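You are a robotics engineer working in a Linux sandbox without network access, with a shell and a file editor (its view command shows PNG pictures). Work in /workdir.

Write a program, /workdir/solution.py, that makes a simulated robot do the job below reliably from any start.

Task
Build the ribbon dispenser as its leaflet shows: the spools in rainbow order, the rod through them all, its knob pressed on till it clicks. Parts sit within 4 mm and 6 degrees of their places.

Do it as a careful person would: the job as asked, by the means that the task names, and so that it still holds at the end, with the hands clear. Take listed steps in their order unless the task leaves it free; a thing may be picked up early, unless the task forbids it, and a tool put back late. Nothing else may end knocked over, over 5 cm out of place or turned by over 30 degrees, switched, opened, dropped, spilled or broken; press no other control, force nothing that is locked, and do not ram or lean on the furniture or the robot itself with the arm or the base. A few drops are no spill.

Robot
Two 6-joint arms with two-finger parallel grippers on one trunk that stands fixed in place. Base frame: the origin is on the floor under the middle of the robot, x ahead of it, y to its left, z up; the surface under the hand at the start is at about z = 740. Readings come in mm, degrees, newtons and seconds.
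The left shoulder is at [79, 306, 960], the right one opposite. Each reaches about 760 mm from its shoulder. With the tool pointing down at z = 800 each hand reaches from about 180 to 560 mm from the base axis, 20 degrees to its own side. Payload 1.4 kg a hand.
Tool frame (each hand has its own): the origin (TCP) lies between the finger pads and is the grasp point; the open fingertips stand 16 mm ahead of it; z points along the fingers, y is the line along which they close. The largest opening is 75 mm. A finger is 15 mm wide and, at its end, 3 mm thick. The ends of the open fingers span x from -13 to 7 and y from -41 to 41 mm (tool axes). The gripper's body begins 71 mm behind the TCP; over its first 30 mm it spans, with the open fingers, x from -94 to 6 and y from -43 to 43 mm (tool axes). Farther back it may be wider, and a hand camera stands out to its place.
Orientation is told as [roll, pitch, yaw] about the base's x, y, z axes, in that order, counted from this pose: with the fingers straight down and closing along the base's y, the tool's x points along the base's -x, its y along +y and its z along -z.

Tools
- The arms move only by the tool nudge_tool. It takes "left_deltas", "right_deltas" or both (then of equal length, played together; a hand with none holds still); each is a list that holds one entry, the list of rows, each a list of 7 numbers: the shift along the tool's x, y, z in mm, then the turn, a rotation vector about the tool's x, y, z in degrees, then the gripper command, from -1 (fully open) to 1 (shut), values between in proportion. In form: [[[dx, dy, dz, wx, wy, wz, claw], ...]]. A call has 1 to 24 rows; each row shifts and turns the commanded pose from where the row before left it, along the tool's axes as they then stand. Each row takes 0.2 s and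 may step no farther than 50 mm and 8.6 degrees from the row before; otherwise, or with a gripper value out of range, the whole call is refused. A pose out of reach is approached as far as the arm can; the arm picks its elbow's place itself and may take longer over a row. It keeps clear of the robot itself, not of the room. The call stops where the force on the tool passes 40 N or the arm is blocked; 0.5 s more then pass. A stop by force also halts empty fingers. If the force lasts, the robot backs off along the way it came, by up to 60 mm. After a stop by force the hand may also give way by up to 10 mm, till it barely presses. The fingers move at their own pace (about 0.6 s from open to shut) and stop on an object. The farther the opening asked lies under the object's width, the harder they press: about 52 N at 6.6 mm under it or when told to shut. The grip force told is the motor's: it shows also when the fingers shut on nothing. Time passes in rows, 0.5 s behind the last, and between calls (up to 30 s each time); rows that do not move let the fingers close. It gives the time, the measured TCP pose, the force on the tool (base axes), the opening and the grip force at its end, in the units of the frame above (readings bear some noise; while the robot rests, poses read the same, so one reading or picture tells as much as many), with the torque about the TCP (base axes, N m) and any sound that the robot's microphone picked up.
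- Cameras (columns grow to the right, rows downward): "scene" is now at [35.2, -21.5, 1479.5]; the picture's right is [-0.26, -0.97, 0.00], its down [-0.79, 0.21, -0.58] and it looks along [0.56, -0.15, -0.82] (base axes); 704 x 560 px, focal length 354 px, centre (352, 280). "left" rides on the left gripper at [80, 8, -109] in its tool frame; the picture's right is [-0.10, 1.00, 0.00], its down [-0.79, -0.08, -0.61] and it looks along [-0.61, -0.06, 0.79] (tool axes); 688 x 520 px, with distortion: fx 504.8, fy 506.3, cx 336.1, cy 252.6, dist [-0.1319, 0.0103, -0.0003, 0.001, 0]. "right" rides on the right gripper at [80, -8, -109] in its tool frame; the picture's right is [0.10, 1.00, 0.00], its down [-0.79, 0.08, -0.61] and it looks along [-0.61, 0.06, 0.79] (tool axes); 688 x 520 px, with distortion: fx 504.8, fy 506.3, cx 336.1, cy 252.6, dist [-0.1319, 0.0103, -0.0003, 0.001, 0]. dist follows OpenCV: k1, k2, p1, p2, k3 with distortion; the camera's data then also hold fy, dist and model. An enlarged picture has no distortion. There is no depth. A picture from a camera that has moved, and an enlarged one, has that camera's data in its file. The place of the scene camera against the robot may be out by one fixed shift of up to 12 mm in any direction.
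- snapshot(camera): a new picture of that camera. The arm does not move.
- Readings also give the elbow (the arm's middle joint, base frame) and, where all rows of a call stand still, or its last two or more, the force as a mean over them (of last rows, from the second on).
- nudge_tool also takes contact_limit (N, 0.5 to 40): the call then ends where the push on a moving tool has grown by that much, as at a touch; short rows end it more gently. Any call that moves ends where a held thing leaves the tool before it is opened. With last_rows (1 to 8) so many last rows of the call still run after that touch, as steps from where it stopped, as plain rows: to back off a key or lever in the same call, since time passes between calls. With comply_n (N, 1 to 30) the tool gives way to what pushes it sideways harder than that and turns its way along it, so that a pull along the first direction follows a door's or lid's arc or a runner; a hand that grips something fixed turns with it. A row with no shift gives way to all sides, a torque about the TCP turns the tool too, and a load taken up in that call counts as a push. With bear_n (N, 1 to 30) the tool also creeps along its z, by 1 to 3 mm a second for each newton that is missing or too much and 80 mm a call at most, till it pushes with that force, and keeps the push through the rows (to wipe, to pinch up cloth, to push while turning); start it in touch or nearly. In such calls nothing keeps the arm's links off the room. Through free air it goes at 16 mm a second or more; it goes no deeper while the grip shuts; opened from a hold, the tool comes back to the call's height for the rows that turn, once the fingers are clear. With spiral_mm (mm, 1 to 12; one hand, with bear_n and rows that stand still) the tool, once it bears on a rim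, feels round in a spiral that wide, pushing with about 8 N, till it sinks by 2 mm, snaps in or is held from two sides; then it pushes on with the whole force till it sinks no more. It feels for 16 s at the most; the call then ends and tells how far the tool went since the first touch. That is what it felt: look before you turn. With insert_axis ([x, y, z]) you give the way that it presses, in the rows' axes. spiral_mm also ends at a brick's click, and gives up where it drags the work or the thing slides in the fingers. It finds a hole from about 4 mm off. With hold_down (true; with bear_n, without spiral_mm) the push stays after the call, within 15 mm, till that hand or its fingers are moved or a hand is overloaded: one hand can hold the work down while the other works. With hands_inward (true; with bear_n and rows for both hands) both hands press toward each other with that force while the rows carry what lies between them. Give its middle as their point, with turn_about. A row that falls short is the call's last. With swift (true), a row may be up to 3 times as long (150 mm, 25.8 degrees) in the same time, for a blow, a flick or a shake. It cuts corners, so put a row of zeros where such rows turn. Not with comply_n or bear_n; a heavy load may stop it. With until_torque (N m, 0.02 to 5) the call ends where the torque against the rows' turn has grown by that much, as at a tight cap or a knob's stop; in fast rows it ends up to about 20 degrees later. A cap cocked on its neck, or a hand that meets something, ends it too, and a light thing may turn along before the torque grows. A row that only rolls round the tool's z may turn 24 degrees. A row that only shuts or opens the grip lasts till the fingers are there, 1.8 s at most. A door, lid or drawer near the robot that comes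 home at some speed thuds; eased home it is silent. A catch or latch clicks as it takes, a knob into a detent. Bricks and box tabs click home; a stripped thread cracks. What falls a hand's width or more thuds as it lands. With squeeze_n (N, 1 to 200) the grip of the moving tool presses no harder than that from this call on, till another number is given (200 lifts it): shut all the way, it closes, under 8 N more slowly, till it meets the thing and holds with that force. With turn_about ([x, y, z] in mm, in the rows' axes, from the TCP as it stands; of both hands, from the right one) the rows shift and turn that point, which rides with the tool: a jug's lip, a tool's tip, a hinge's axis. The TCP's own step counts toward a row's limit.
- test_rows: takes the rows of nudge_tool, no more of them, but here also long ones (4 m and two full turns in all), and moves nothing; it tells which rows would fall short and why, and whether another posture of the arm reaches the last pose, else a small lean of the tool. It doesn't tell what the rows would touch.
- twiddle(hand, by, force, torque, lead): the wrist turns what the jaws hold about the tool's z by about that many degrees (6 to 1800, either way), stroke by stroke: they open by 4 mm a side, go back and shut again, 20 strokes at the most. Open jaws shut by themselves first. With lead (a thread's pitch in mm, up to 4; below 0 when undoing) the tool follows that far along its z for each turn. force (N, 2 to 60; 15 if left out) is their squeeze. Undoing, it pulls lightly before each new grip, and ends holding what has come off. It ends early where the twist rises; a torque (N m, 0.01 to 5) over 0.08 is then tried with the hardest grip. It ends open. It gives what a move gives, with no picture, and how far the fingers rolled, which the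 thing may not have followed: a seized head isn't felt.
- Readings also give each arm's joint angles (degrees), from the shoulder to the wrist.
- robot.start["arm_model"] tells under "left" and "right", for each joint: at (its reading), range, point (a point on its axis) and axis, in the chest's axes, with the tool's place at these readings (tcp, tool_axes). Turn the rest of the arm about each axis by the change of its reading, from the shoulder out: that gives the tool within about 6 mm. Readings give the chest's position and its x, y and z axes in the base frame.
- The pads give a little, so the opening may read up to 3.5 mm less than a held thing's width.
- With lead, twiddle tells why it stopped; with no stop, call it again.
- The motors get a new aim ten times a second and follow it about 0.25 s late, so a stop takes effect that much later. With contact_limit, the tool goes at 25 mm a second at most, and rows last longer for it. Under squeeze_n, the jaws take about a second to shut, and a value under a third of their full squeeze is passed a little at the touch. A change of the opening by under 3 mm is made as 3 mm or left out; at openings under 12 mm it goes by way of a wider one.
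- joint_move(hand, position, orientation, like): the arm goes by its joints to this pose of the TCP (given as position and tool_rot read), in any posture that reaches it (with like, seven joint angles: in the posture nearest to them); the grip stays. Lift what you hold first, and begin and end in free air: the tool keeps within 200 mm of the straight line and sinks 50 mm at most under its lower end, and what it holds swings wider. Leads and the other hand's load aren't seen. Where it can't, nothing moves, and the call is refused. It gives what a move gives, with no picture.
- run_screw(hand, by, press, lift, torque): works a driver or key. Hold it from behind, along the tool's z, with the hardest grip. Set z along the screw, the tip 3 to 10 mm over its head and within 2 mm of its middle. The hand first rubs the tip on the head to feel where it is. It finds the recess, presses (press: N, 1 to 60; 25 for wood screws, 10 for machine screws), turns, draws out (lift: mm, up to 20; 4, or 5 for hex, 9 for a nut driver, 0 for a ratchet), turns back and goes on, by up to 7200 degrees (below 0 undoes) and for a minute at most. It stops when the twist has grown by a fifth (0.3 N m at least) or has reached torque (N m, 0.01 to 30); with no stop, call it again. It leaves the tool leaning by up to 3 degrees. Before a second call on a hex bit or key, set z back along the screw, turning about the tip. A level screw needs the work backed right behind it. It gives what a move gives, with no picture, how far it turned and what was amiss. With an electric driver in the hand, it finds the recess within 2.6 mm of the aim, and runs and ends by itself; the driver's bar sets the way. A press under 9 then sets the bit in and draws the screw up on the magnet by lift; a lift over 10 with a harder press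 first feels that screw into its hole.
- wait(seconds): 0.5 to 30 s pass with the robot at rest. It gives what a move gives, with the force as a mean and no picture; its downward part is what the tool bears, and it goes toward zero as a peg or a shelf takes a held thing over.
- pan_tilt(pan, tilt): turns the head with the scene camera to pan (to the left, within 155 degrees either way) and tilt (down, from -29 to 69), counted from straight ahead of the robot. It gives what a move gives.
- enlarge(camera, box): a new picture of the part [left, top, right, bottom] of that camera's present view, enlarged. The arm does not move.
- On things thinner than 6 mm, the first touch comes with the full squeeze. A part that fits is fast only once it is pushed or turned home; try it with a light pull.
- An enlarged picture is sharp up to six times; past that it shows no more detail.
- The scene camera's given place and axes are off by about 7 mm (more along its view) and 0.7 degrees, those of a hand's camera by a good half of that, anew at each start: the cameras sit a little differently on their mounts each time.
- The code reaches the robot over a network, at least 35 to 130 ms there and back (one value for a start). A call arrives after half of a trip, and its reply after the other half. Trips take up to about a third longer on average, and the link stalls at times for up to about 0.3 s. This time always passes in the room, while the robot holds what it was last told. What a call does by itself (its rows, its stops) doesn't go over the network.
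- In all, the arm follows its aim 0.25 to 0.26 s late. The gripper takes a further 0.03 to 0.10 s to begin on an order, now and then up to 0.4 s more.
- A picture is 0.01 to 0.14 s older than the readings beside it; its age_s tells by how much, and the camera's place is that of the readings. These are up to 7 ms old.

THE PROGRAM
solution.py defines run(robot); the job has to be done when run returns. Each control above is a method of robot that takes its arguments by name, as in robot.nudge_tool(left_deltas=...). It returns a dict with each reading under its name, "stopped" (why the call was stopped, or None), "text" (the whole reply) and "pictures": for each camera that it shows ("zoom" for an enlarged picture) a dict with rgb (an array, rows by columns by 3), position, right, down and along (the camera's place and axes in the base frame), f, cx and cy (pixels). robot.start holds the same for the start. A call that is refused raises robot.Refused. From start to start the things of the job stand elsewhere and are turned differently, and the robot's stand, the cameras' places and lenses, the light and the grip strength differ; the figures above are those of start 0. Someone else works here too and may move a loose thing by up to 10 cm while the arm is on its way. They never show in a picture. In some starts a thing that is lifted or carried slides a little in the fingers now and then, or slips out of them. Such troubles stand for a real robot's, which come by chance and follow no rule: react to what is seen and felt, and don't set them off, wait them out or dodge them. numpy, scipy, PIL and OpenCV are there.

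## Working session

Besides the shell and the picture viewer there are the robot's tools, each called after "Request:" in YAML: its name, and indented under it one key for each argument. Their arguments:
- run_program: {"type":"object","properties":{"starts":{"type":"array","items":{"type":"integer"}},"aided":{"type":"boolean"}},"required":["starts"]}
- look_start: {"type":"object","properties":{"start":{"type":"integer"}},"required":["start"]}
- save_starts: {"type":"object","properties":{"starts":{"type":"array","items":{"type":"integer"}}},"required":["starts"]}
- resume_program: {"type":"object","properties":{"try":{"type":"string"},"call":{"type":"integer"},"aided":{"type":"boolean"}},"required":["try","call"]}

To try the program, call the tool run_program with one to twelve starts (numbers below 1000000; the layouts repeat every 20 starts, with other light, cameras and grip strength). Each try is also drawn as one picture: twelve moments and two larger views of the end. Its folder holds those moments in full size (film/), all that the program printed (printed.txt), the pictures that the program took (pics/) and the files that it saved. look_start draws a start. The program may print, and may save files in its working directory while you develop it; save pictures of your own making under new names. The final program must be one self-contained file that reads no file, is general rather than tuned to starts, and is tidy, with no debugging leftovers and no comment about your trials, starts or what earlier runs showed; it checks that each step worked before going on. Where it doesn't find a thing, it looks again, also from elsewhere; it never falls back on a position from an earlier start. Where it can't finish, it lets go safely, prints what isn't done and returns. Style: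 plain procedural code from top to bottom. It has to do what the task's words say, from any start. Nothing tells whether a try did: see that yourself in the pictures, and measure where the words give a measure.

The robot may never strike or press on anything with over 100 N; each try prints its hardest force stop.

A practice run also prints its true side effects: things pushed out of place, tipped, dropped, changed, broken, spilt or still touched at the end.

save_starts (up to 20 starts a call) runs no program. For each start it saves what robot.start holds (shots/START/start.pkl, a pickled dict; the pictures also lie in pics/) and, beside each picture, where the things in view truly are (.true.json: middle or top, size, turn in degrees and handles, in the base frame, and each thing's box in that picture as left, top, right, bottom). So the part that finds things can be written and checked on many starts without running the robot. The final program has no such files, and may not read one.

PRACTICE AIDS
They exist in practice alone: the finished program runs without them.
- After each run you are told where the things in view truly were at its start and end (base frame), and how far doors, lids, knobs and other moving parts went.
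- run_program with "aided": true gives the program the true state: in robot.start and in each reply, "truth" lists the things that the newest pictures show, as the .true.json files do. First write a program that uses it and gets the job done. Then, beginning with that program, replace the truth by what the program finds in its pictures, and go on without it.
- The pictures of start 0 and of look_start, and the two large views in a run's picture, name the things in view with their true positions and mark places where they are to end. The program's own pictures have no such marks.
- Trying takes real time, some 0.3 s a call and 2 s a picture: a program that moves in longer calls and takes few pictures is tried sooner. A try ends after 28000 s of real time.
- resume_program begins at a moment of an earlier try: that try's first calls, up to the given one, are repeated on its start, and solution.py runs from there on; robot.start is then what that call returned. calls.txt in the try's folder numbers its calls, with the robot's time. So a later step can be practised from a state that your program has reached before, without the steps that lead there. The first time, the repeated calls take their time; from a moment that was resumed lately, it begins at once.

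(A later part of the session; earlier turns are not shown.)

```bash
cd /workdir; cat src/f_look.py src/g_find.py
```

```text
# ---------------------------------------------------------------- looking

# Tints as log(red / green) and log(green / blue), less those of the mat.
TINTS = {"board": (0.27, 0.18), "wood": (0.26, 0.28), "white": (0.13, 0.07), "teal": (-0.31, 0.0), "red": (0.78, 0.0),
         "orange": (0.5, 0.52), "yellow": (0.21, 0.68), "green": (-0.28, 0.42), "blue": (-0.25, -0.35), "purple": (0.34, -0.53)}
MAT = {"kind": "mat", "shape": SHAPES["mat"], "pose": shift(-35)}


def tint_image(view):
    tone = cv2.GaussianBlur(view["tone"], (0, 0), 1.0)
    return tone[..., :2] - tone[..., 1:]


def pixels_of(view, points):
    return project(view, apply(inv(view["pose"]), points))


def on_level(view, pixels, height):
    """The points at this height that lie behind the pixels."""
    rays = np.c_[(np.asarray(pixels) - view["centre"]) / view["f"], np.ones(len(pixels))] @ view["pose"][:3, :3].T
    return view["pose"][:3, 3] + rays * (height - view["pose"][2, 3]) / rays[:, 2:]


def colour_mask(view, colour):
    """Where the picture has this colour, in light or in shade. The white parts have wooden rims."""
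    if "tint" not in view:
        tint = tint_image(view)
        pixels = pixels_of(view, np.mgrid[-190:120:7.0, -385:385:7.0, 0:1].reshape(3, -1).T)
        seen = pixel_values(tint, pixels[pixel_values(view["valid"], pixels) > 0])
        seen = seen[np.abs(seen - (-0.04, 0.07)).max(1) < 0.09]
        view["tint"] = tint - (np.median(seen, axis=0) if len(seen) > 20 else (-0.04, 0.07))
    if colour not in view:
        wanted = np.array(TINTS[colour], np.float32)
        share = np.clip(view["tint"] @ wanted / (wanted @ wanted), 0.7, 1.3)
        view[colour] = view["valid"] * (np.linalg.norm(view["tint"] - share[..., None] * wanted, axis=2) < 0.035 + 0.12 * norm(wanted))
    return view[colour] | colour_mask(view, "wood") | colour_mask(view, "board") if colour == "white" else view[colour]


def largest_patch(mask):
    count, labels, stats, _ = cv2.connectedComponentsWithStats(mask)
    return np.argwhere(labels == 1 + stats[1:, cv2.CC_STAT_AREA].argmax())[:, ::-1] if count > 1 else np.zeros((0, 2))


def find_kit(view, board):
    """The kit's frame in the robot's, from a scene picture: the wooden board on the green mat."""
    tint = tint_image(view)
    grey = view["tone"].mean(2)
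    tint = tint - np.median(tint[grey > np.median(grey)], axis=0)
    mat = largest_patch(cv2.morphologyEx(((tint[..., 0] < -0.045) & (tint[..., 1] > -0.04)).astype(np.uint8), cv2.MORPH_OPEN, np.ones((3, 3))))
    if len(mat) < 500:
        return None
    inside = cv2.fillConvexPoly(np.zeros_like(view["valid"]), cv2.convexHull(mat.astype(np.int32)), 1)
    view["tint"] = tint - np.median(tint[mat[:, 1], mat[:, 0]], axis=0)
    wood = largest_patch(cv2.morphologyEx(colour_mask(view, "board") * inside, cv2.MORPH_CLOSE, np.ones((5, 5))))
    if len(wood) < 100:
        return None
    _, (length, width), yaw = cv2.minAreaRect(on_level(view, mat, 745)[:, :2].astype(np.float32))
    yaw = (yaw + 90 * (length > width) + 90) % 180 - 90
    view["pose"] = inv(shift(*on_level(view, wood, 760).mean(0)[:2], 745) @ turn(Z, yaw)) @ view["told"]
    if search(view, view, [board, MAT], [], [10, 10, 12, 1.5, 1.5, 2], 24, 40, 4)["match"] < 0.35:
        return None
    kit = view["told"] @ inv(view["pose"])
    return shift(*kit[:3, 3]) @ turn(Z, untwist(kit)[5])


def resting(job):
    """The known parts that are in neither hand."""
    return [part for part in job["parts"] if not any(part is job[hand]["held"] for hand in HANDS)]


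def standing(job):
    return [job["board"], MAT, *resting(job)]


def scene_view(job):
    """The mat and its surroundings, pieced together from two enlarged scene pictures."""
    whole = job["scene"]
    corners = pixels_of(whole, box_corners((-300, 190), (-490, 490), (0, 60)))
    (left, top), (right, bottom) = (np.clip(c, 0, whole["valid"].shape[::-1]).astype(int).tolist() for c in (corners.min(0), corners.max(0)))
    f = 1100.0
    centre = (whole["centre"] + 0.5 - (left, top)) * f / whole["f"]
    size = (np.array([right - left, bottom - top]) * f / whole["f"]).astype(int).tolist()
    rgb = np.zeros((size[1], size[0], 3), np.uint8)
    for box in ([left, top, (left + right) // 2 + 3, bottom], [(left + right) // 2 - 3, top, right, bottom]):
        part = job["robot"].enlarge(camera="scene", box=box)["pictures"]["zoom"]
        scale = f / part["f"]
        corner = centre - 0.5 - scale * (np.array([part["cx"], part["cy"]]) - 0.5)
        cv2.warpAffine(part["rgb"], np.c_[scale * np.eye(2), corner], size, rgb, cv2.INTER_LINEAR, cv2.BORDER_TRANSPARENT)
    view = make_view(dict(part, rgb=rgb, f=f, cx=centre[0], cy=centre[1]))
    view["pose"] = whole["pose"]
    return view


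def calibrate_mount(job, hand):
    """Where the hand's camera truly sits, from how it sees the open fingers."""
    view = make_view(job["robot"].snapshot(camera=hand)["pictures"][hand])
    view["pose"] = TOLD_MOUNT[hand]
    fingers = {"shape": finger_outline(width_of(job, hand)), "pose": np.eye(4)}
    if search(view, view, [fingers], [], [3, 3, 5, 0.3, 0.3, 0.3], 40, 20, 3)["match"] < 0.7:
        return False
    job[hand]["mount"] = view["pose"]
    return True


def hand_things(job, hand):
    """A gripper and what it holds, in the kit's frame."""
    arm, tool = job[hand], tool_now(job, hand)
    things = [{"shape": gripper_shape(round(width_of(job, hand))), "pose": tool}]
    if arm["held"] is not None:
        arm["held"]["pose"] = tool @ arm["grasp"]
        things.append(arm["held"])
    return things


def hand_picture(job, hand, spot):
    """A new picture of a hand's camera; enlarged round a spot, if one is given."""
    if spot is None:
        return job["robot"].snapshot(camera=hand)["pictures"][hand]
    whole = job["robot"].start["pictures"][hand]
    local = apply(inv(tool_now(job, hand) @ job[hand]["mount"]), spot)
    size = np.array(whole["rgb"].shape[1::-1])
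    half = size * min(0.5, 170 * whole["f"] / max(local[2], 100) / size[0])
    middle = np.clip(whole["f"] * local[:2] / max(local[2], 100) + (whole["cx"], whole["cy"]), half, size - half)
    return job["robot"].enlarge(camera=hand, box=np.r_[middle - half, middle + half].astype(int).tolist())["pictures"]["zoom"]


def hand_view(job, hand, spot=None):
    """A picture of a hand's camera, placed by what it shows of the kit. This also corrects the arm's error model."""
    arm = job[hand]
    view = make_view(hand_picture(job, hand, spot))
    arm["told"] = view["told"] @ inv(TOLD_MOUNT[hand])
    tool, slopes = tool_now(job, hand), error_slopes(job, hand, told_now(job, hand))
    view["pose"] = prior = tool @ arm["mount"]
    view["riders"] = [dict(thing, pose=inv(prior) @ thing["pose"]) for thing in hand_things(job, hand)]
    doubt = doubt_at(slopes @ arm["doubt"] @ slopes.T, shift(*tool[:3, 3]), prior)
    things, others = standing(job), hand_things(job, OTHER[hand])
    spread = np.sqrt(np.trace(doubt[3:, 3:]))
    result = fit([view], view, things, others, 2 * doubt, prior, (16, 10, 5, 3))
    if spread > 1.5 or result["match"] < 0.6:
        view["pose"] = prior
        result = search(view, view, things, others, doubt + np.diag([4, 4, 4, 0.3, 0.3, 0.3]), (30 + 15 * spread) * view["f"] / 500, 40, 5)
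    view["match"] = result["match"] if result["count"] > 40 else 0.0
    if view["match"] > 0.5:
        result = fit([view], view, things[:2], things[2:] + others, [1, 1, 1, 0.3, 0.3, 0.3], None, (3, 3))
        noise = np.linalg.inv(result["information"] / 4 + stiffness_of([1, 1, 1, 0.3, 0.3, 0.3])) + np.diag([0.01] * 3 + [0.001] * 3)
        learn_error(job, hand, view["pose"] @ inv(arm["mount"]), doubt_at(noise, view["pose"], shift(*tool[:3, 3])))
    view["pose"], view["riders"] = tool_now(job, hand) @ arm["mount"], []
    return view


# ---------------------------------------------------------------- finding the parts

RAINBOW = ("red", "orange", "yellow", "green", "blue", "purple")
PARTS = [*(("spool", colour, 1) for colour in RAINBOW), ("plate", "wood", 2), ("divider", "white", 5),
         ("rod", "wood", 1), ("rail", "teal", 2), ("knob", "teal", 1)]
MIDDLES = {"board": 10 * Z, "plate": 42 * Z, "divider": 37 * Z, "rail": 10 * Z, "spool": 0 * Z, "rod": 0 * Z, "knob": 0 * Z}

# The ways that a part can rest on the mat: the height of its middle, and how it is turned.
RESTS = {"board": [(10, X, 0)], "plate": [(42, X, 0), (3, X, 90)], "divider": [(37, X, 0), (2, X, 90)], "spool": [(28, X, 0), (11, X, 90)],
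         "rod": [(16, X, 0), (8.7, X, -2)], "knob": [(12, X, 0), (11.5, X, 90), (11.5, X, -90)],
         "rail": [(10, Y, 0), (3, Y, 90), (10, Y, 180)]}


def new_part(kind, colour, pose):
    return {"kind": kind, "colour": colour, "shape": SHAPES[kind], "pose": pose, "place": None}


def middle_of(part):
    return apply(part["pose"], MIDDLES[part["kind"]])


def resting_doubt(part, mm, degrees):
    return doubt_at([mm, mm, mm if part["kind"] == "rod" else 0.4, 0.7, 0.7, degrees], shift(*middle_of(part)[:2], 0), part["pose"])


def inner_points(part, eye):
    points = apply(inv(part["pose"]), thing_edges(part, eye)[0])
    points = points[::len(points) // 40 + 1]
    return apply(part["pose"], points - np.clip(points - MIDDLES[part["kind"]], -2, 2))


def coverage(view, part, mask, others):
    """How much of what should be seen of a part has its colour."""
    points = inner_points(part, view["pose"][:3, 3])
    pixels = pixels_of(view, points)
    seen = (pixel_values(view["valid"], pixels) > 0) & ~hidden(view["pose"][:3, 3], points, others)
    return float(pixel_values(mask, pixels[seen]).sum() / max(seen.sum(), 8))


def guess_poses(view, kind, rest, mask):
    """A few different poses, resting in this way, that lay a part best on its colour and on edges."""
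    height, axis, angle = rest
    spots = np.mgrid[-330:220:3.0, -520:520:3.0, 0:1].reshape(3, -1).T
    spots = spots[pixel_values(cv2.dilate(mask, np.ones((9, 9), np.uint8)), pixels_of(view, spots + height * Z)) > 0]
    eye, maps, guesses, poses = view["pose"][:3, 3], edge_maps(view), [], []
    for yaw in np.arange(0, 360 if kind in ("rod", "knob") else 180, 3 if kind in ("rod", "rail", "board") else 8) if len(spots) else ():
        part = new_part(kind, None, shift(0, 0, height) @ turn(Z, yaw) @ turn(axis, angle) @ shift(*-MIDDLES[kind]))
        inner, here = inner_points(part, eye - spots.mean(0)), spots
        for stride, most in ((5, 1500), (1, 400)):
            covered = pixel_values(mask, pixels_of(view, here[:, None] + inner[::stride])).mean(1)
            keep = np.argsort(-covered)[:min(most, np.count_nonzero(covered > 0.35))]
            here, covered = here[keep], covered[keep]
        if len(here):
            points, tangents, _ = (a[::len(a) // 80 + 1] for a in thing_edges(part, eye - here.mean(0)))
            pixels, normals = edge_pixels(view, (here[:, None] + points).reshape(-1, 3), np.tile(tangents, (len(here), 1)))
            u, v = (np.clip(np.rint(pixels[:, k] / 2), 0, maps.shape[2 - k] - 1).astype(int) for k in (0, 1))
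            edges = maps[np.rint(np.arctan2(normals[:, 1], normals[:, 0]) * 8 / np.pi).astype(int) % 8, v, u]
            scores = edges.reshape(len(here), -1).mean(1) * np.minimum(covered, 0.8)
            guesses += [(scores[k], shift(*here[k]) @ part["pose"]) for k in np.argsort(-scores)[:20]]
    for _, pose in sorted(guesses, key=lambda guess: -guess[0]):
        if len(poses) < 5 and all(norm(offset(pose, other) / [7, 7, 7, 15, 15, 15]) > 1 for other in poses):
            poses.append(pose)
    return poses


def quality(view, part, result, others):
    """How well a fitted part agrees with the picture's edges and colours, from 0 to 1."""
    covered = coverage(view, part, colour_mask(view, part["colour"]), others)
    return result["match"] * min(covered / 0.7, 1) * min(result["count"] / 25, 1)


def find_part(view, kind, colour, others):
    """The best match of a part that is none of the others, or None."""
    free = colour_mask(view, colour).copy()
    for thing in others:
        for *_, corners in thing["shape"]["solids"]:
            local = apply(inv(view["pose"]) @ thing["pose"], corners)
            if local[:, 2].min() > 20 and (thing.get("kind") != "board" or colour in ("white", "wood")):
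                cv2.fillConvexPoly(free, cv2.convexHull(project(view, local).astype(np.int32)), 0)
    if colour == "white":
        behind = on_level(view, np.argwhere(free)[:, ::-1], 0)
        free[free > 0] = (np.abs(behind[:, :2] - (-35, 0)) < (160, 390)).all(1)
    found = []
    for rest in RESTS[kind]:
        for pose in guess_poses(view, kind, rest, free):
            part = new_part(kind, colour, pose)
            result = fit([view], part, [part], others, resting_doubt(part, 5, 8), None, (10, 6, 4, 3))
            part["quality"] = quality(view, part, result, others) - 0.08 * (rest is not RESTS[kind][0])
            found.append(part)
    taken = [thing for thing in others if thing.get("kind") in MIDDLES]
    found = [part for part in found if part["quality"] > 0.55
             and all(norm(middle_of(part) - middle_of(thing)) > 15 and gap_between(part, thing) > -2.5 for thing in taken)]
    return max(found, key=lambda part: part["quality"], default=None)


def missing_parts(job):
    have = [(part["kind"], part["colour"]) for part in job["parts"]]
    return [(kind, colour) for kind, colour, count in PARTS for _ in range(count - have.count((kind, colour)))]


def find_missing(job, view):
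    hands = hand_things(job, "left") + hand_things(job, "right")
    for kind, colour in missing_parts(job):
        part = find_part(view, kind, colour, standing(job) + hands)
        if part:
            job["parts"].append(part)


def review(job, view):
    """Refine the poses of the loose parts that a view shows well."""
    hands = hand_things(job, "left") + hand_things(job, "right")
    for part in resting(job):
        others, prior = [thing for thing in standing(job) + hands if thing is not part], part["pose"]
        result = fit([view], part, [part], others, resting_doubt(part, 5, 4), None, (20, 12, 6, 3))
        if result["count"] < 50 or quality(view, part, result, others) < 0.6:
            part["pose"] = prior


def check_board(job):
    """See with the scene camera whether the board has been shifted; what sits in it has gone along."""
    whole, board = job["scene"], job["board"]
    corners = pixels_of(whole, apply(board["pose"], box_corners((-80, 80), (-140, 140), (0, 30))))
    box = np.clip([corners.min(0), corners.max(0)], 0, whole["valid"].shape[::-1]).astype(int).ravel().tolist()
    view = dict(make_view(job["robot"].enlarge(camera="scene", box=box)["pictures"]["zoom"]), pose=whole["pose"])
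    others, seen = resting(job) + hand_things(job, "left") + hand_things(job, "right"), dict(board)
    result = fit([view], seen, [seen], others, [4, 4, 0.01, 0.01, 0.01, 2], None, (20, 10, 5, 3))
    if result["count"] < 60:
        return
    if result["match"] < 0.55:
        seen = find_part(scene_view(job), "board", "board", [thing for thing in others if thing.get("place") is None])
    if seen:
        step = untwist(inv(board["pose"]) @ seen["pose"])
        step = np.r_[step[:2], 0, 0, 0, (step[5] + 90) % 180 - 90]
        if norm(step * [1, 1, 0, 0, 0, 2]) > 0.5:
            carry = board["pose"] @ twist(step) @ inv(board["pose"])
            for thing in [board, *(part for part in resting(job) if part["place"] is not None)]:
                thing["pose"] = carry @ thing["pose"]
```

```bash
cd /workdir; cat src/h_plan.py src/i_hands.py
```

```text
# ---------------------------------------------------------------- choosing grasps

GRIP_WIDTH = {"plate": 6, "divider": 4, "spool": 55, "rod": 24, "knob": 24, "rail": 6}
ENTRY = {"rod": -210.0, "knob": 22.0}
FINGER_CORNER = np.array([6.6, 0, 15.5])
CLEAR_HEIGHT = 108.0
LEAFLET_X = 160.0


def clearance(tool, width, things):
    """The least gap between a gripper and the things, the table and the leaflet."""
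    gripper = {"shape": gripper_shape(round(width)), "pose": tool}
    points = apply(tool, gripper["shape"]["points"])
    near = [thing for thing in things if thing["shape"]["solids"] and norm(thing["pose"][:2, 3] - tool[:2, 3]) < 260]
    return min(points[:, 2].min(), LEAFLET_X - points[:, 0].max(), *(gap_between(gripper, thing) for thing in near))


def room_at(job, hand, tool, width=75):
    """The room (degrees or mm) that a true pose of the tool leaves to the limits of the arm and to the trunk."""
    told = job["kit"] @ tool
    room = joint_turns(job[hand], told)[1]
    if -12 < room < 35 or room > 0 and told[0, 3] < 340:
        told = told_for(job, hand, tool)
        room = min(joint_turns(job[hand], told)[1], gap_to(apply(told, gripper_shape(width)["points"]), TRUNK))
    return room


def grasps_for(kind):
    """Poses of the tool in a part's own frame, each with how little it is liked."""
    grasps = []
    for pitch in range(0, 61, 5) if kind in ("plate", "divider") else ():
        lean = turn(Y, -pitch)
        if kind == "plate":
            grasps += [(shift(x, 0, 76) @ lean @ DOWN, abs(pitch - 10) / 15 - x / 30) for x in (0, -20)]
        else:
            grasps.append((shift(0, 0, 46) @ lean @ shift(0, 0, 21) @ DOWN, abs(pitch - 10) / 15))
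    for tilt in range(0, 51, 5) if kind == "spool" else ():
        grasps += [(turn(X, tilt) @ shift(0, y, back) @ turn(Z, 90) @ DOWN, abs(y) / 4 + (back - 8) / 6)
                   for y in (-2, 0, 2) for back in (8, 11)]
    for tilt, yaw, cost in ((40, 90, 0), (45, 90, 0.3), (20, -90, 0.5), (10, -90, 0.8), (0, -90, 1.5)) if kind == "rod" else ():
        grasps.append((shift(0, -104, 0) @ turn(X, tilt) @ shift(0, 0, 5) @ turn(Z, yaw) @ DOWN, cost))
    for tilt in range(30, 56, 5) if kind == "knob" else ():
        grasps.append((shift(0, 2, -5.5) @ turn(X, -tilt) @ turn(Z, -90) @ DOWN @ shift(*-FINGER_CORNER), abs(tilt - 45) / 15))
    for tilt in (-10, 0, 10, 20, 30, 40, 45, 50) if kind == "rail" else ():
        grasps += [(shift(0, y, 25) @ turn(X, tilt) @ turn(Z, 90) @ DOWN, abs(tilt) / 15 - y / 20) for y in (0, -25, -50, -70)]
    return grasps


def likenesses(kind, pose):
    """Poses in which a part looks the same as in this one, each with how little it is liked."""
    if kind in ("plate", "divider", "rail"):
        return [(pose, 0.0), (pose @ turn(Z, 180), 0.0)]
    upright = pose @ turn(Y, np.degrees(np.arctan2(pose[2, 0], pose[2, 2])))
    rolled = [(upright @ turn(Y, roll), abs(roll) / 15) for roll in (0, -5, 5, -10, 10, -20, 20, -30, 30, -40, 40)]
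    return [(pose @ turn(Z, flip), cost) for pose, cost in rolled for flip in ((0, 180) if kind == "spool" else (0,))]


def carry_lift(kind, pose):
    """How far a part in this pose has to be lifted to pass over everything."""
    corners = np.vstack([solid[3] for solid in SHAPES[kind]["solids"]])
    return CLEAR_HEIGHT - apply(pose, corners)[:, 2].min()


def ways_to_take(kind, pose):
    """The likenesses of a part's pose; a rail that stands close to something can also be tipped by the closing fingers."""
    leans = (0, -8, 8, -14, 14) if kind == "rail" else (0,)
    return [(like @ shift(0, 0, 14) @ turn(Y, lean) @ shift(0, 0, -14), cost + abs(lean) / 8)
            for lean in leans for like, cost in likenesses(kind, pose)]


def ways_in(kind, goal):
    """Moves of a part away from its goal that seating it takes; it comes in by the first."""
    moves = [shift(0, ENTRY.get(kind, 0), 0), np.eye(4)]
    if kind == "rail":
        moves.append(shift(0, 0, 35) @ goal @ turn(Y, -6 * np.sign(goal[0, 3])) @ inv(goal))
    return moves


def best_tool(job, hand, kind, likes, moves, grasp, width, things, limit):
    """The cost, if under a limit, of reaching a part with this grasp, and the pose of the tool that is best for it."""
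    best, lift = (limit, None), carry_lift(kind, likes[0][0])
    for like, cost in likes:
        tool = like @ grasp
        if cost < best[0] and tool[2, 2] < -0.4:
            room = room_at(job, hand, lifted(moves[0] @ tool, lift), width) + 4
            for move in moves:
                room = min(room, room_at(job, hand, move @ tool, width)) if room > 5 else room
            cost += max(0, 14 - room) / 3
            if room > 5 and cost < best[0]:
                gap = clearance(tool, width, things)
                cost += max(0, 3 - gap) + 3 * max(0, -gap) + 2 * sum(norm(offset(tool, failed)) < 7 for failed in job[hand]["failed"])
                best = (cost, tool) if gap > -2 and cost < best[0] else best
    return best


def plan_carry(job, hand, part, start, goal):
    """The best way for this hand to take a part from one pose to another, as the tool's poses at both; or None."""
    kind, best = part["kind"], None
    things = [thing for thing in standing(job) if thing is not part]
    ends = ("leave", likenesses(kind, goal), ways_in(kind, goal), 5), ("take", ways_to_take(kind, start), [np.eye(4)], 14)
    for grasp, cost in sorted(grasps_for(kind), key=lambda pair: pair[1]):
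        plan = {"hand": hand, "cost": cost, "start": start, "goal": goal}
        for name, likes, moves, spare in ends:
            limit = (best["cost"] if best else 30) - plan["cost"]
            cost, plan[name] = best_tool(job, hand, kind, likes, moves, grasp, GRIP_WIDTH[kind] + spare, things, limit)
            plan["cost"] += cost
            if plan[name] is None:
                break
        else:
            best = plan
    return best


def arm_points(job, hand, tool):
    """Points along an arm, from its elbow to its fingers and its camera."""
    tool = job["kit"] @ tool
    corners = [*joint_axes(job[hand], tool)[0][2:5], *apply(tool, [(-50, 0, -80), (0, 0, 0), (80, 0, -110)])]
    return np.vstack([np.linspace(a, b, 5) for a, b in zip(corners, corners[1:])])


def arms_apart(job, hand, tool, busy):
    """Whether an arm with its tool in this pose keeps clear of the other arm in all of the busy poses."""
    points = arm_points(job, hand, tool)
    return all(np.linalg.norm(points[:, None] - arm_points(job, OTHER[hand], pose), axis=2).min() > 150 for pose in busy)


def parked(job, hand):
    return inv(job["kit"]) @ tool_pose((230, SIDE[hand] * 530, 1000), SIDE[hand] * 35)


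def watch_pose(job, hand, busy):
    """A pose of the idle hand, well off to its side, from which its camera sees the board; None if there is none."""
    options = []
    for round_by in range(10, 51, 10):
        for roll in range(-80, 81, 10):
            sight = turn(Z, -SIDE[hand] * (90 - round_by)) @ turn(Y, 35)
            pose = shift(0, 0, 60) @ sight @ shift(-510) @ turn(X, roll) @ turn(Y, -68) @ DOWN @ shift(*-job[hand]["mount"][:3, 3])
            points, room = joint_axes(job[hand], job["kit"] @ pose)[0], room_at(job, hand, pose)
            if room > 2:
                options.append((min(room, 12) + min(norm((points[5] - points[0])[:2]), 260) / 10 - abs(roll) / 30 - abs(round_by - 35) / 10, pose))
    return next((pose for _, pose in sorted(options, key=lambda pair: -pair[0]) if arms_apart(job, hand, pose, busy)), None)


# ---------------------------------------------------------------- taking, lining up and letting go

GRIP_DOUBT = [1.5, 0.5, 1.5, 0.5, 1.5, 0.5]


def foot_of(job, hand):
    return apply(inv(job["kit"]), job[hand]["plane"][:3, 3])


def passable(job, hand, tool, points, radius=0.0):
    """A pose of the tool, moved out to a radius round the arm's foot, raised till its points pass over everything,
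    and leaned as little as it takes to be in reach."""
    out = (tool[:3, 3] - foot_of(job, hand)) * (1, 1, 0)
    for lean in (*sorted(range(-30, 31, 2), key=abs), 0):
        leaned = moved(tool, np.r_[out * max(0, radius - norm(out)), np.cross(out, Z) * lean] / norm(out))
        leaned = lifted(leaned, max(0, CLEAR_HEIGHT - apply(leaned, points)[:, 2].min()))
        if room_at(job, hand, leaned) > 1:
            break
    return leaned


def fly(job, hand, pose):
    """Take the tool up, across and down to a pose, so that it and what it holds pass over everything."""
    now = tool_now(job, hand)
    points = np.vstack([apply(inv(now) @ thing["pose"], thing["shape"]["points"]) for thing in hand_things(job, hand)])
    up, over = passable(job, hand, now, points), passable(job, hand, pose, points)
    radius = min(norm((end[:3, 3] - foot_of(job, hand))[:2]) for end in (up, over))
    across = [passable(job, hand, tool, points, radius) for tool in path_through(up, [over], FAST)]
    job[hand]["watching"] = False
    return travel(job, {hand: path_through(now, [up], FAST) + across + path_through(over, [pose], FAST)}, (45.0, 7.5))


def go_over(job, hand, pose):
    """Fly to a pose; if the arm does not get there, once more by way of the middle of its reach."""
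    middle = inv(job["kit"]) @ tool_pose((380, SIDE[hand] * 300, 960), tool_numbers(pose)[3] / 2)
    return fly(job, hand, pose) or not has_lost(job, hand) and fly(job, hand, middle) and fly(job, hand, pose)


def stand_by(job, hand, busy=()):
    """Keep an empty hand clear of the other arm's busy poses; it watches the board if it can."""
    arm = job[hand]
    if arm["held"] is None and not (arm["watching"] and arms_apart(job, hand, tool_now(job, hand), busy)):
        pose, arm["claw"] = watch_pose(job, hand, busy), -1.0
        arm["watching"] = go_over(job, hand, parked(job, hand) if pose is None else pose) and pose is not None


def between_pads(arm, grasp):
    """The nearest pose in the hand that the flat pads allow: a part can only slide and turn between them."""
    return twist(untwist(grasp @ inv(arm["planned"])) * [1, 0, 1, 0, 1, 0]) @ arm["planned"]


def measure(job, views, part, prior, doubt):
    """Fit a part to views, from near its pose and, if need be, from farther round. Tell whether it was seen."""
    others = [thing for thing in standing(job) + hand_things(job, "left") + hand_things(job, "right") if thing is not part]
    part["pose"] = prior
    result = fit(views, part, [part], others, doubt)
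    if result["match"] < 0.65:
        first, part["pose"] = part["pose"], prior
        search(views[-1], part, [part], others, 9 * doubt, 50, 40, 4)
        second = fit(views, part, [part], others, 9 * doubt, prior)
        part["pose"], result = (part["pose"], second) if second["match"] > result["match"] + 0.05 else (first, result)
    part["quality"] = result["match"] * min(result["count"] / 15, 1)
    if part["quality"] < 0.45:
        part["pose"] = prior
    return part["quality"] >= 0.45


def views_of(job, hand, part, watched):
    """What the hand's camera shows, and perhaps what the other's shows of a part over the board."""
    views = [hand_view(job, hand)]
    if watched and job[OTHER[hand]]["watching"]:
        views.append(hand_view(job, OTHER[hand], (middle_of(part) + (0, 0, BOARD_TOP)) / 2))
    return views[:1] + [view for view in views[1:] if min(view["match"], views[0]["match"]) > 0.45]


def look_at(job, hand, part, watched=False):
    """Measure a part, held or resting. Tell whether it was seen."""
    views, arm, tool = views_of(job, hand, part, watched), job[hand], tool_now(job, hand)
    if arm["held"] is not part:
        return measure(job, views, part, part["pose"], resting_doubt(part, 1.5, 1.5))
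    prior = tool @ between_pads(arm, arm["grasp"])
    seen = measure(job, views, part, prior, doubt_at(GRIP_DOUBT, tool, prior))
    arm["grasp"] = inv(tool) @ part["pose"]
    return seen


def grips(job, hand, part):
    """Whether the fingers stand as far apart as they do on this part."""
    width = GRIP_WIDTH[part["kind"]]
    return max(1.0, width - 6) < width_of(job, hand) < width + 3


def has_lost(job, hand):
    return job[hand]["held"] is not None and not grips(job, hand, job[hand]["held"])


def take(job, part, plan):
    """Look at a part, close the fingers on it and tell whether they hold it."""
    hand, arm, reach = plan["hand"], job[plan["hand"]], inv(plan["start"]) @ plan["take"]
    stand_by(job, OTHER[hand], [lifted(plan[end], height) for end in ("take", "leave") for height in (0, 100)])
    arm["claw"] = 1 - min(GRIP_WIDTH[part["kind"]] + 14, 75) / 37.5
    if not go_over(job, hand, lifted(part["pose"] @ reach, 50)) or not look_at(job, hand, part):
        return False
    slack = np.array([1.8, 1, 1.8, 1, 1, 1]) if part["kind"] in ("plate", "divider") else 1.0
    for height, tolerance in ((25, 1.3 * slack), (0, 2.0 * slack)):
        for _ in range(3):
            target = lifted(part["pose"] @ reach, height)
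            arrived = run_in(job, hand, aim_for(job, hand, target), 12 * Z) if height else travel(job, {hand: [target]}, SLOW)
            if not arrived or not look_at(job, hand, part):
                return False
            error = np.abs(untwist(inv(lifted(part["pose"] @ reach, height)) @ tool_now(job, hand)))
            if np.all(error < tolerance):
                break
        if np.any(error > 4.5 * slack):
            return False
    set_opening(job, hand, 0)
    if not grips(job, hand, part):
        return False
    arm["held"], arm["planned"] = part, inv(plan["leave"]) @ plan["goal"]
    arm["grasp"] = between_pads(arm, inv(tool_now(job, hand)) @ part["pose"] @ reach @ arm["planned"])
    part["pose"] = tool_now(job, hand) @ arm["grasp"]
    return True


def aim_with(job, hand, pose):
    """The aim that takes the held part to a pose."""
    return aim_for(job, hand, pose @ inv(job[hand]["grasp"]))


def line_up(job, hand, target, away, tolerance):
    """Bring the held part to a pose in free air, by sight."""
    part = job[hand]["held"]
    for _ in range(5):
        arrived = run_in(job, hand, aim_with(job, hand, target), away)
        if has_lost(job, hand) or not look_at(job, hand, part, True):
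            return False
        error = np.abs(offset(part["pose"], target) / tolerance).max()
        if arrived and error < 1:
            break
    return error < 4


def let_go(job, hand, back=(0, 0, 45)):
    """Ease the push, open the fingers a little and draw them off."""
    arm, part = job[hand], job[hand]["held"]
    tool = tool_now(job, hand)
    part["pose"] = tool @ arm["grasp"]
    glide(job, hand, [aim_for(job, hand, tool)])
    set_opening(job, hand, GRIP_WIDTH[part["kind"]] + 8)
    arm["held"] = None
    glide(job, hand, [aim_for(job, hand, shift(*np.multiply(back, 0.4)) @ tool)])
    travel(job, {hand: [shift(*back) @ tool]}, BRISK)
```

```bash
cd /workdir; cat src/j_task.py src/k_run.py
```

```text
# ---------------------------------------------------------------- the steps of the leaflet

KNOB_ON_ROD = shift(0, 111, 0)


def held_error(job, hand, goal):
    """The shift and turn of the held part away from a goal, along the goal's axes."""
    return untwist(inv(goal) @ tool_now(job, hand) @ job[hand]["grasp"])


def feel_along(job, hand, poses, pace=CREEP):
    """Lead the held part through poses, whatever it touches; tell whether it is still held and seen."""
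    glide(job, hand, [aim_with(job, hand, pose) for pose in poses], pace)
    return not has_lost(job, hand) and look_at(job, hand, job[hand]["held"], True)


def seat_sheet(job, hand, goal):
    """Put a plate or a divider into its slot: the near corner first, then up to the slot's end, then straight down."""
    depth = BOARD_TOP - SLOT_FLOOR

    def at(x, y, z, tilt, yaw=0.0):
        return goal @ shift(x - 28, y, z + depth) @ turn(Z, yaw) @ turn(Y, -tilt) @ shift(28, 0, 0)

    for sweep in (2.5, 4, 5.5, 3):
        if not line_up(job, hand, at(1.5, 0, 3, 5), 12 * Z, [1.2, 1.2, 2.5, 0.8, 1.5, 0.6]):
            return False
        way = [at(1.5, 0, -5, 5), at(1.5, sweep, -6, 5), at(1.5, -sweep, -6, 5), at(1.5, 0, -6, 5), at(-3.5, 0, -7, 5), at(-2.5, 0, -11, 3)]
        for stir in (1.3, 1.8, 2.3, 0):
            if not feel_along(job, hand, [*way, at(0, 0, -14, 0), at(0, 0, -17, 0)]):
                return False
            near, far = apply(twist(held_error(job, hand, goal)), [-28 * X, 28 * X])
            if max(near[2], far[2]) < 2.5:
                return True
            if near[2] > depth - 0.7:
                break
            back, aside = -2 - 2.5 * stir, -np.clip(2 * far[1], -3, 3)
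            way = [at(0, 0, -5, 5), at(back, aside, -7, 5, -stir), at(back, aside, -8, 3, stir), at(back, aside, -9, 2, -stir),
                   at(back / 2, 0, -12, 1)]
    return False


def seat_spool(job, hand, goal):
    """Lower a spool between its two walls onto the ridges."""
    over = 77 if abs(untwist(inv(job["board"]["pose"]) @ goal)[1]) > 60 else 67
    for _ in range(4):
        if not line_up(job, hand, lifted(goal, over), 12 * Z, [1.5, 1.0, 3, 1.0, 5, 1.0]):
            return False
        for height, pace in ((50, (4.0, 1.0)), (10, SLOW), (-1.5, CREEP)):
            if not feel_along(job, hand, [lifted(goal, height)], pace):
                return False
            if held_error(job, hand, goal)[2] > max(height + 5, 16):
                break
        else:
            return True
        glide(job, hand, [aim_with(job, hand, lifted(goal, over + 8))])
    return False


def seat_rod(job, hand, goal):
    """Thread the rod from the right through plates, dividers and spools, till its head meets the plate."""
    def at(y, aside=0.0, up=0.0):
        return goal @ shift(0, -PLATE_Y, 0) @ turn([up, 0, -aside], 0.31) @ shift(0, PLATE_Y + y, 0)

    if not line_up(job, hand, at(ENTRY["rod"]), -12 * goal[:3, 1], [1.2, 3, 1.2, 0.4, 5, 0.4]):
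        return False
    for y in (-188, -110, -32, -12):
        for attempt in range(4):
            start = held_error(job, hand, goal)[1]
            way = [at(y, 0, -0.5)]
            if y == -12 or attempt:
                shares = np.linspace(0, 1, 23)
                way = [at(start + (y - start) * t, 3 * np.sin(19 * t), 1.5 * np.cos(19 * t) - 1.5) for t in shares] + way
            if not feel_along(job, hand, way, SLOW if y != -188 else (2.5, 1.0)):
                return False
            if held_error(job, hand, goal)[1] > y - 5:
                break
        else:
            return False
    return feel_along(job, hand, [at(1, 0, -4), at(0, 0, -4)])


def slip_knob_on(job, hand, goal):
    """Slip the knob over the rod's tip; where it catches, stir it round under a light push."""
    for stir in (0, 3, 4.5, 0, 6):
        if not line_up(job, hand, goal @ shift(0, ENTRY["knob"], 0), 12 * goal[:3, 1], [0.8, 3, 0.8, 1, 5, 1]):
            return False
        circles = [goal @ shift(stir * np.sin(19 * t), 10 - 6 * t, stir * np.cos(19 * t)) for t in np.linspace(0, 1, 40 if stir else 0)]
        if not feel_along(job, hand, [goal @ shift(0, 11, 0), *circles, goal], (2.0, 1.0)):
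            return False
        if (held_error(job, hand, goal) - held_error(job, OTHER[hand], goal @ inv(KNOB_ON_ROD)))[1] < 8:
            return True
    return False


def press_together(job, inward):
    """Press both hands toward each other in small steps, each kept where it is, till there is a click."""
    rest, clicked = {hand: job[hand]["told"] for hand in HANDS}, False
    for _ in range(24):
        astray = {hand: offset(rest[hand], job[hand]["told"]) for hand in HANDS}
        drift = (astray["left"] + astray["right"]) / 2
        astray = {hand: astray[hand] + inward[hand] * (inward[hand] @ (drift / 2 - astray[hand])) for hand in HANDS}
        force = max(-inward[hand][:3] @ job["reading"][hand + "_ft_force"] for hand in HANDS)
        if clicked or force > 32 or max(np.abs(astray[hand]).max() for hand in HANDS) > 6:
            break
        aims = {hand: moved(job[hand]["aim"], 6 * inward[hand] - 0.8 * astray[hand]) for hand in HANDS}
        drive(job, {hand: path_through(job[hand]["aim"], [aims[hand]], (2.0, 1.0)) for hand in HANDS})
        clicked = any(word in str(job["reading"].get("heard")) for word in ("snap", "click"))
    drive(job, {hand: path_through(job[hand]["aim"], [moved(rest[hand], job[hand]["lag"])], SLOW) for hand in HANDS})
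    return clicked


def holds_together(job, inward):
    """Pull the hands lightly apart, and tell whether they stay together."""
    rest, aims = {hand: job[hand]["told"] for hand in HANDS}, {hand: job[hand]["aim"] for hand in HANDS}
    drive(job, {hand: path_through(aims[hand], [moved(aims[hand], -8 * inward[hand])], (2.0, 1.0)) for hand in HANDS})
    parted = -sum(inward[hand] @ offset(rest[hand], job[hand]["told"]) for hand in HANDS)
    drive(job, {hand: path_through(job[hand]["aim"], [aims[hand]], (2.0, 1.0)) for hand in HANDS})
    return parted < 3


def seat_knob(job, hand, goal):
    """Put the knob on the rod, which the other hand holds, and press till it clicks."""
    inward = {each: np.r_[-SIDE[each] * (job["kit"] @ goal)[:3, 1], 0, 0, 0] for each in HANDS}
    for _ in range(3):
        if not slip_knob_on(job, hand, goal):
            return False
        if press_together(job, inward) or holds_together(job, inward):
            return True
    return False


def seat_rail(job, hand, goal):
    """Lay a rail into the plates' notches. Swept crosswise and lengthwise, each end drops by half its height each time."""
    inward = -np.sign((inv(job["board"]["pose"]) @ goal)[0, 3])

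    def at(x, y, heights, lean=0.0):
        right, left = np.broadcast_to(heights, 2)
        return goal @ shift(inward * x, y, (right + left) / 2) @ turn(X, np.degrees((left - right) / (2 * PLATE_Y))) @ turn(Y, inward * lean)

    def lie():
        ends = apply(twist(held_error(job, hand, goal)), [-PLATE_Y * Y, PLATE_Y * Y])
        return inward * ends[:, 0].mean(), ends[:, 1].mean(), ends[:, 2]

    for _ in range(3):
        if not line_up(job, hand, at(-2.5, 0, 23, 6), 12 * Z, [1.5, 2, 2, 0.7, 1.5, 0.4]):
            return False
        way, side = [at(-2.5, 0, 16, 6), at(7, 0, 14, 6), at(0, 0, 12, 3), at(0, 0, 6)], 1
        for _ in range(10):
            if not feel_along(job, hand, way):
                return False
            x, y, heights = lie()
            if heights.max() < 5:
                break
            light = heights - 3.5
            if abs(x) > 2:
                way = [at(x, y, light + 2), at(-8 * np.sign(x), y, light, -4 * np.sign(x)), at(0, y, light - 3), at(0, 0, light - 8)]
            else:
                side = -np.sign(y) if abs(y) > 3 else -side
                way = [at(0, y, light + 2), at(0, 14 * side, light + (-2 * side, 2 * side)), at(0, 8 * side, light - 3), at(0, 0, light - 8)]
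        else:
            continue
        push = 0.0
        for _ in range(4):
            push -= 1.2 * y
            if not feel_along(job, hand, [at(0, push, -3), at(0, push / 2, -5)]):
                return False
            x, y, heights = lie()
            if abs(y) < 1.5 and heights.max() < 2.5:
                break
        return True
    return False


SEATERS = {"plate": seat_sheet, "divider": seat_sheet, "spool": seat_spool, "rod": seat_rod, "knob": seat_knob, "rail": seat_rail}


# ---------------------------------------------------------------- the job as a whole

ENDS = [shift(0, y, SLOT_FLOOR) for y in (-PLATE_Y, PLATE_Y)]
SLOTS = [shift(0, y, SLOT_FLOOR) for y in DIVIDER_YS]
ROD = shift(0, -3, AXIS_HEIGHT)
WORKING_HANDS = {"rod": ("right",), "knob": ("left",)}

# The leaflet's steps: the part, its place on the board, and free places where it can change hands.
STEPS = [*(("plate", "wood", place, ENDS[k + 1:]) for k, place in enumerate(ENDS)),
         *(("divider", "white", place, SLOTS[k + 1:]) for k, place in enumerate(SLOTS)),
         *(("spool", colour, shift(0, 75 - 30 * k, AXIS_HEIGHT), []) for k, colour in enumerate(RAINBOW)),
         ("rod", "wood", ROD, []), ("knob", "teal", ROD @ KNOB_ON_ROD, []),
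         *(("rail", "teal", shift(x, 0, PLATE_TOP - 20), []) for x in (RAIL_X, -RAIL_X))]


def forget(job, part):
    job["parts"] = [other for other in job["parts"] if other is not part]


def loose_parts(job, kind, colour):
    return [part for part in resting(job) if (part["kind"], part["colour"]) == (kind, colour) and part["place"] is None]


def in_place(part, goal):
    """Whether a part is close enough to a goal, however it is flipped or rolled."""
    kind, cosines = part["kind"], np.diag(inv(goal) @ part["pose"])
    along = cosines[1] if kind in ("rod", "knob") else abs(cosines[1])
    upright = cosines[2] if kind in ("plate", "divider", "rail") else 1.0
    return norm(middle_of(part) - apply(goal, MIDDLES[kind])) < 3.6 and min(along, upright) > np.cos(np.radians(5.5))


def park(job):
    """Take the empty hands out of the scene camera's sight of the mat."""
    for hand in HANDS:
        if job[hand]["held"] is None:
            job[hand]["claw"] = -1.0
            go_over(job, hand, parked(job, hand))


def look_round(job, kind, colour):
    """Look for parts that are missed: with the scene camera, then with the hands' cameras from all round."""
    park(job)
    check_board(job)
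    view = scene_view(job)
    review(job, view)
    find_missing(job, view)
    for x, y in ((x, y) for y in (420, 220) for x in (-150, 10)):
        for hand in HANDS:
            pose = tool_pose((x, SIDE[hand] * y, 240), -SIDE[hand] * 70)
            if not loose_parts(job, kind, colour) and job[hand]["held"] is None and room_at(job, hand, pose) > 3:
                stand_by(job, OTHER[hand], [pose])
                go_over(job, hand, pose)
                find_missing(job, hand_view(job, hand))


def seat(job, hand, place):
    """Carry the held part over its place on the board and seat it."""
    part = job[hand]["held"]
    check_board(job)
    goal = job["board"]["pose"] @ place
    tool = goal @ inv(job[hand]["grasp"])
    over = lifted(ways_in(part["kind"], goal)[0] @ tool, carry_lift(part["kind"], goal))
    if not go_over(job, hand, over) or has_lost(job, hand):
        return False
    stand_by(job, OTHER[hand], [over, tool])
    return look_at(job, hand, part, True) and SEATERS[part["kind"]](job, hand, goal)


def see_seated(job, hand, part, goal):
    """Whether a part that has been let go is seen at its goal; if it is not, it is looked for where it was left."""
    views, found = views_of(job, hand, part, True), []
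    for prior in (goal, part["pose"]):
        if measure(job, views, part, prior, doubt_at([1.5] * 6, shift(*middle_of(part)), prior)):
            found.append((part["quality"], part["pose"]))
    if found:
        part["quality"], part["pose"] = max(found, key=lambda pair: pair[0])
    return bool(found) and in_place(part, goal)


def put(job, part, plan, place):
    """Take a part and seat it in a place on the board; tell whether it sits there. The rod is kept in the hand."""
    hand = plan["hand"]
    if not take(job, part, plan):
        return False
    glide(job, hand, [aim_with(job, hand, lifted(part["pose"], 16))])
    if not any(not has_lost(job, hand) and seat(job, hand, place) for _ in range(2)):
        return False
    if part["kind"] == "rod":
        return True
    for each in (hand, OTHER[hand]):
        if job[each]["held"] is not None:
            let_go(job, each)
    return see_seated(job, hand, part, job["board"]["pose"] @ place)


def hold_rod(job):
    """See to it that the right hand holds the threaded rod."""
    if job["right"]["held"] is not None:
        return True
    rod = next(part for part in job["parts"] if part["kind"] == "rod")
    plan = plan_carry(job, "right", rod, rod["pose"], job["board"]["pose"] @ ROD)
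    return plan is not None and take(job, rod, plan)


def best_route(job, part, place, relays):
    """Plans that bring a part to a place, with the stop of each; None if there is no way."""
    board, hands = job["board"]["pose"], WORKING_HANDS.get(part["kind"], HANDS)
    routes = [[(plan_carry(job, hand, part, part["pose"], board @ place), place)] for hand in hands]
    if all(plan is None or plan["cost"] > 2.5 for (plan, _), in routes):
        routes += [[(plan_carry(job, hand, part, part["pose"], board @ relay), relay),
                    (plan_carry(job, OTHER[hand], part, board @ relay, board @ place), place)] for hand in hands for relay in relays]
    return min((route for route in routes if all(plan for plan, _ in route)),
               key=lambda route: max(plan["cost"] for plan, _ in route) + len(route), default=None)


def empty_hands(job):
    """Leave in place what sits there, set down what else is held, and forget what has been lost."""
    for hand in HANDS:
        part = job[hand]["held"]
        if has_lost(job, hand):
            job[hand]["held"] = None
            forget(job, part)
        elif part is not None and part["place"] is None:
            raise SystemError("set down")
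        if job[hand]["held"] is not None:
            let_go(job, hand)
        elif not job[hand]["watching"]:
            set_opening(job, hand, width_of(job, hand) + 10)
            travel(job, {hand: [lifted(tool_now(job, hand), 50)]}, BRISK)


def fill(job, kind, colour, place, relays):
    """Do one step of the leaflet; tell whether it is done."""
    for _ in range(7):
        if not loose_parts(job, kind, colour):
            look_round(job, kind, colour)
        parts = sorted(loose_parts(job, kind, colour), key=lambda part: norm(middle_of(part) - place[:3, 3]) > 40 and 500 + middle_of(part) @ (1, 0.1, 0))
        part, route = next(((part, route) for part in parts for route in [best_route(job, part, place, relays)] if route), (None, None))
        for plan, stop in route or ():
            plan = plan_carry(job, plan["hand"], part, part["pose"], job["board"]["pose"] @ stop)
            if plan is None or kind == "knob" and not hold_rod(job):
                break
            if not put(job, part, plan, stop):
                job[plan["hand"]]["failed"] += [plan["take"], plan["leave"]]
                break
            if stop is place:
                part["place"] = place
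                return True
        empty_hands(job)
        for each in [part] if route else parts:
            if each["pose"][2, 3] < 5 + RESTS[kind][0][0] - MIDDLES[kind][2] or each["quality"] < 0.45:
                forget(job, each)
        look_round(job, kind, colour)
    return False


def begin(robot):
    job = {"robot": robot, "kit": np.eye(4), "board": new_part("board", "board", np.eye(4)), "parts": [],
           **{hand: new_arm(robot.start, hand) for hand in HANDS}}
    take_reading(job, robot.start)
    for hand in HANDS:
        calibrate_mount(job, hand)
    travel(job, {hand: [parked(job, hand)] for hand in HANDS})
    robot.pan_tilt(pan=0, tilt=62)
    job["scene"] = make_view(robot.snapshot(camera="scene")["pictures"]["scene"])
    job["kit"] = find_kit(job["scene"], job["board"])
    view = scene_view(job)
    search(view, view, standing(job), [], [4, 4, 4, 0.4, 0.4, 0.4], 16, 20, 3)
    job["scene"]["pose"] = view["pose"]
    find_missing(job, view)
    for hand in HANDS:
        for x, y, yaw, lean in ((-60, 100, -20, 15), (-60, 220, 25, 0)):
            go_over(job, hand, tool_pose((x, SIDE[hand] * y, 230), SIDE[hand] * yaw, (0, -lean)))
            view = hand_view(job, hand)
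        review(job, view)
        find_missing(job, view)
        stand_by(job, hand)
        hand_view(job, hand)
    return job
```

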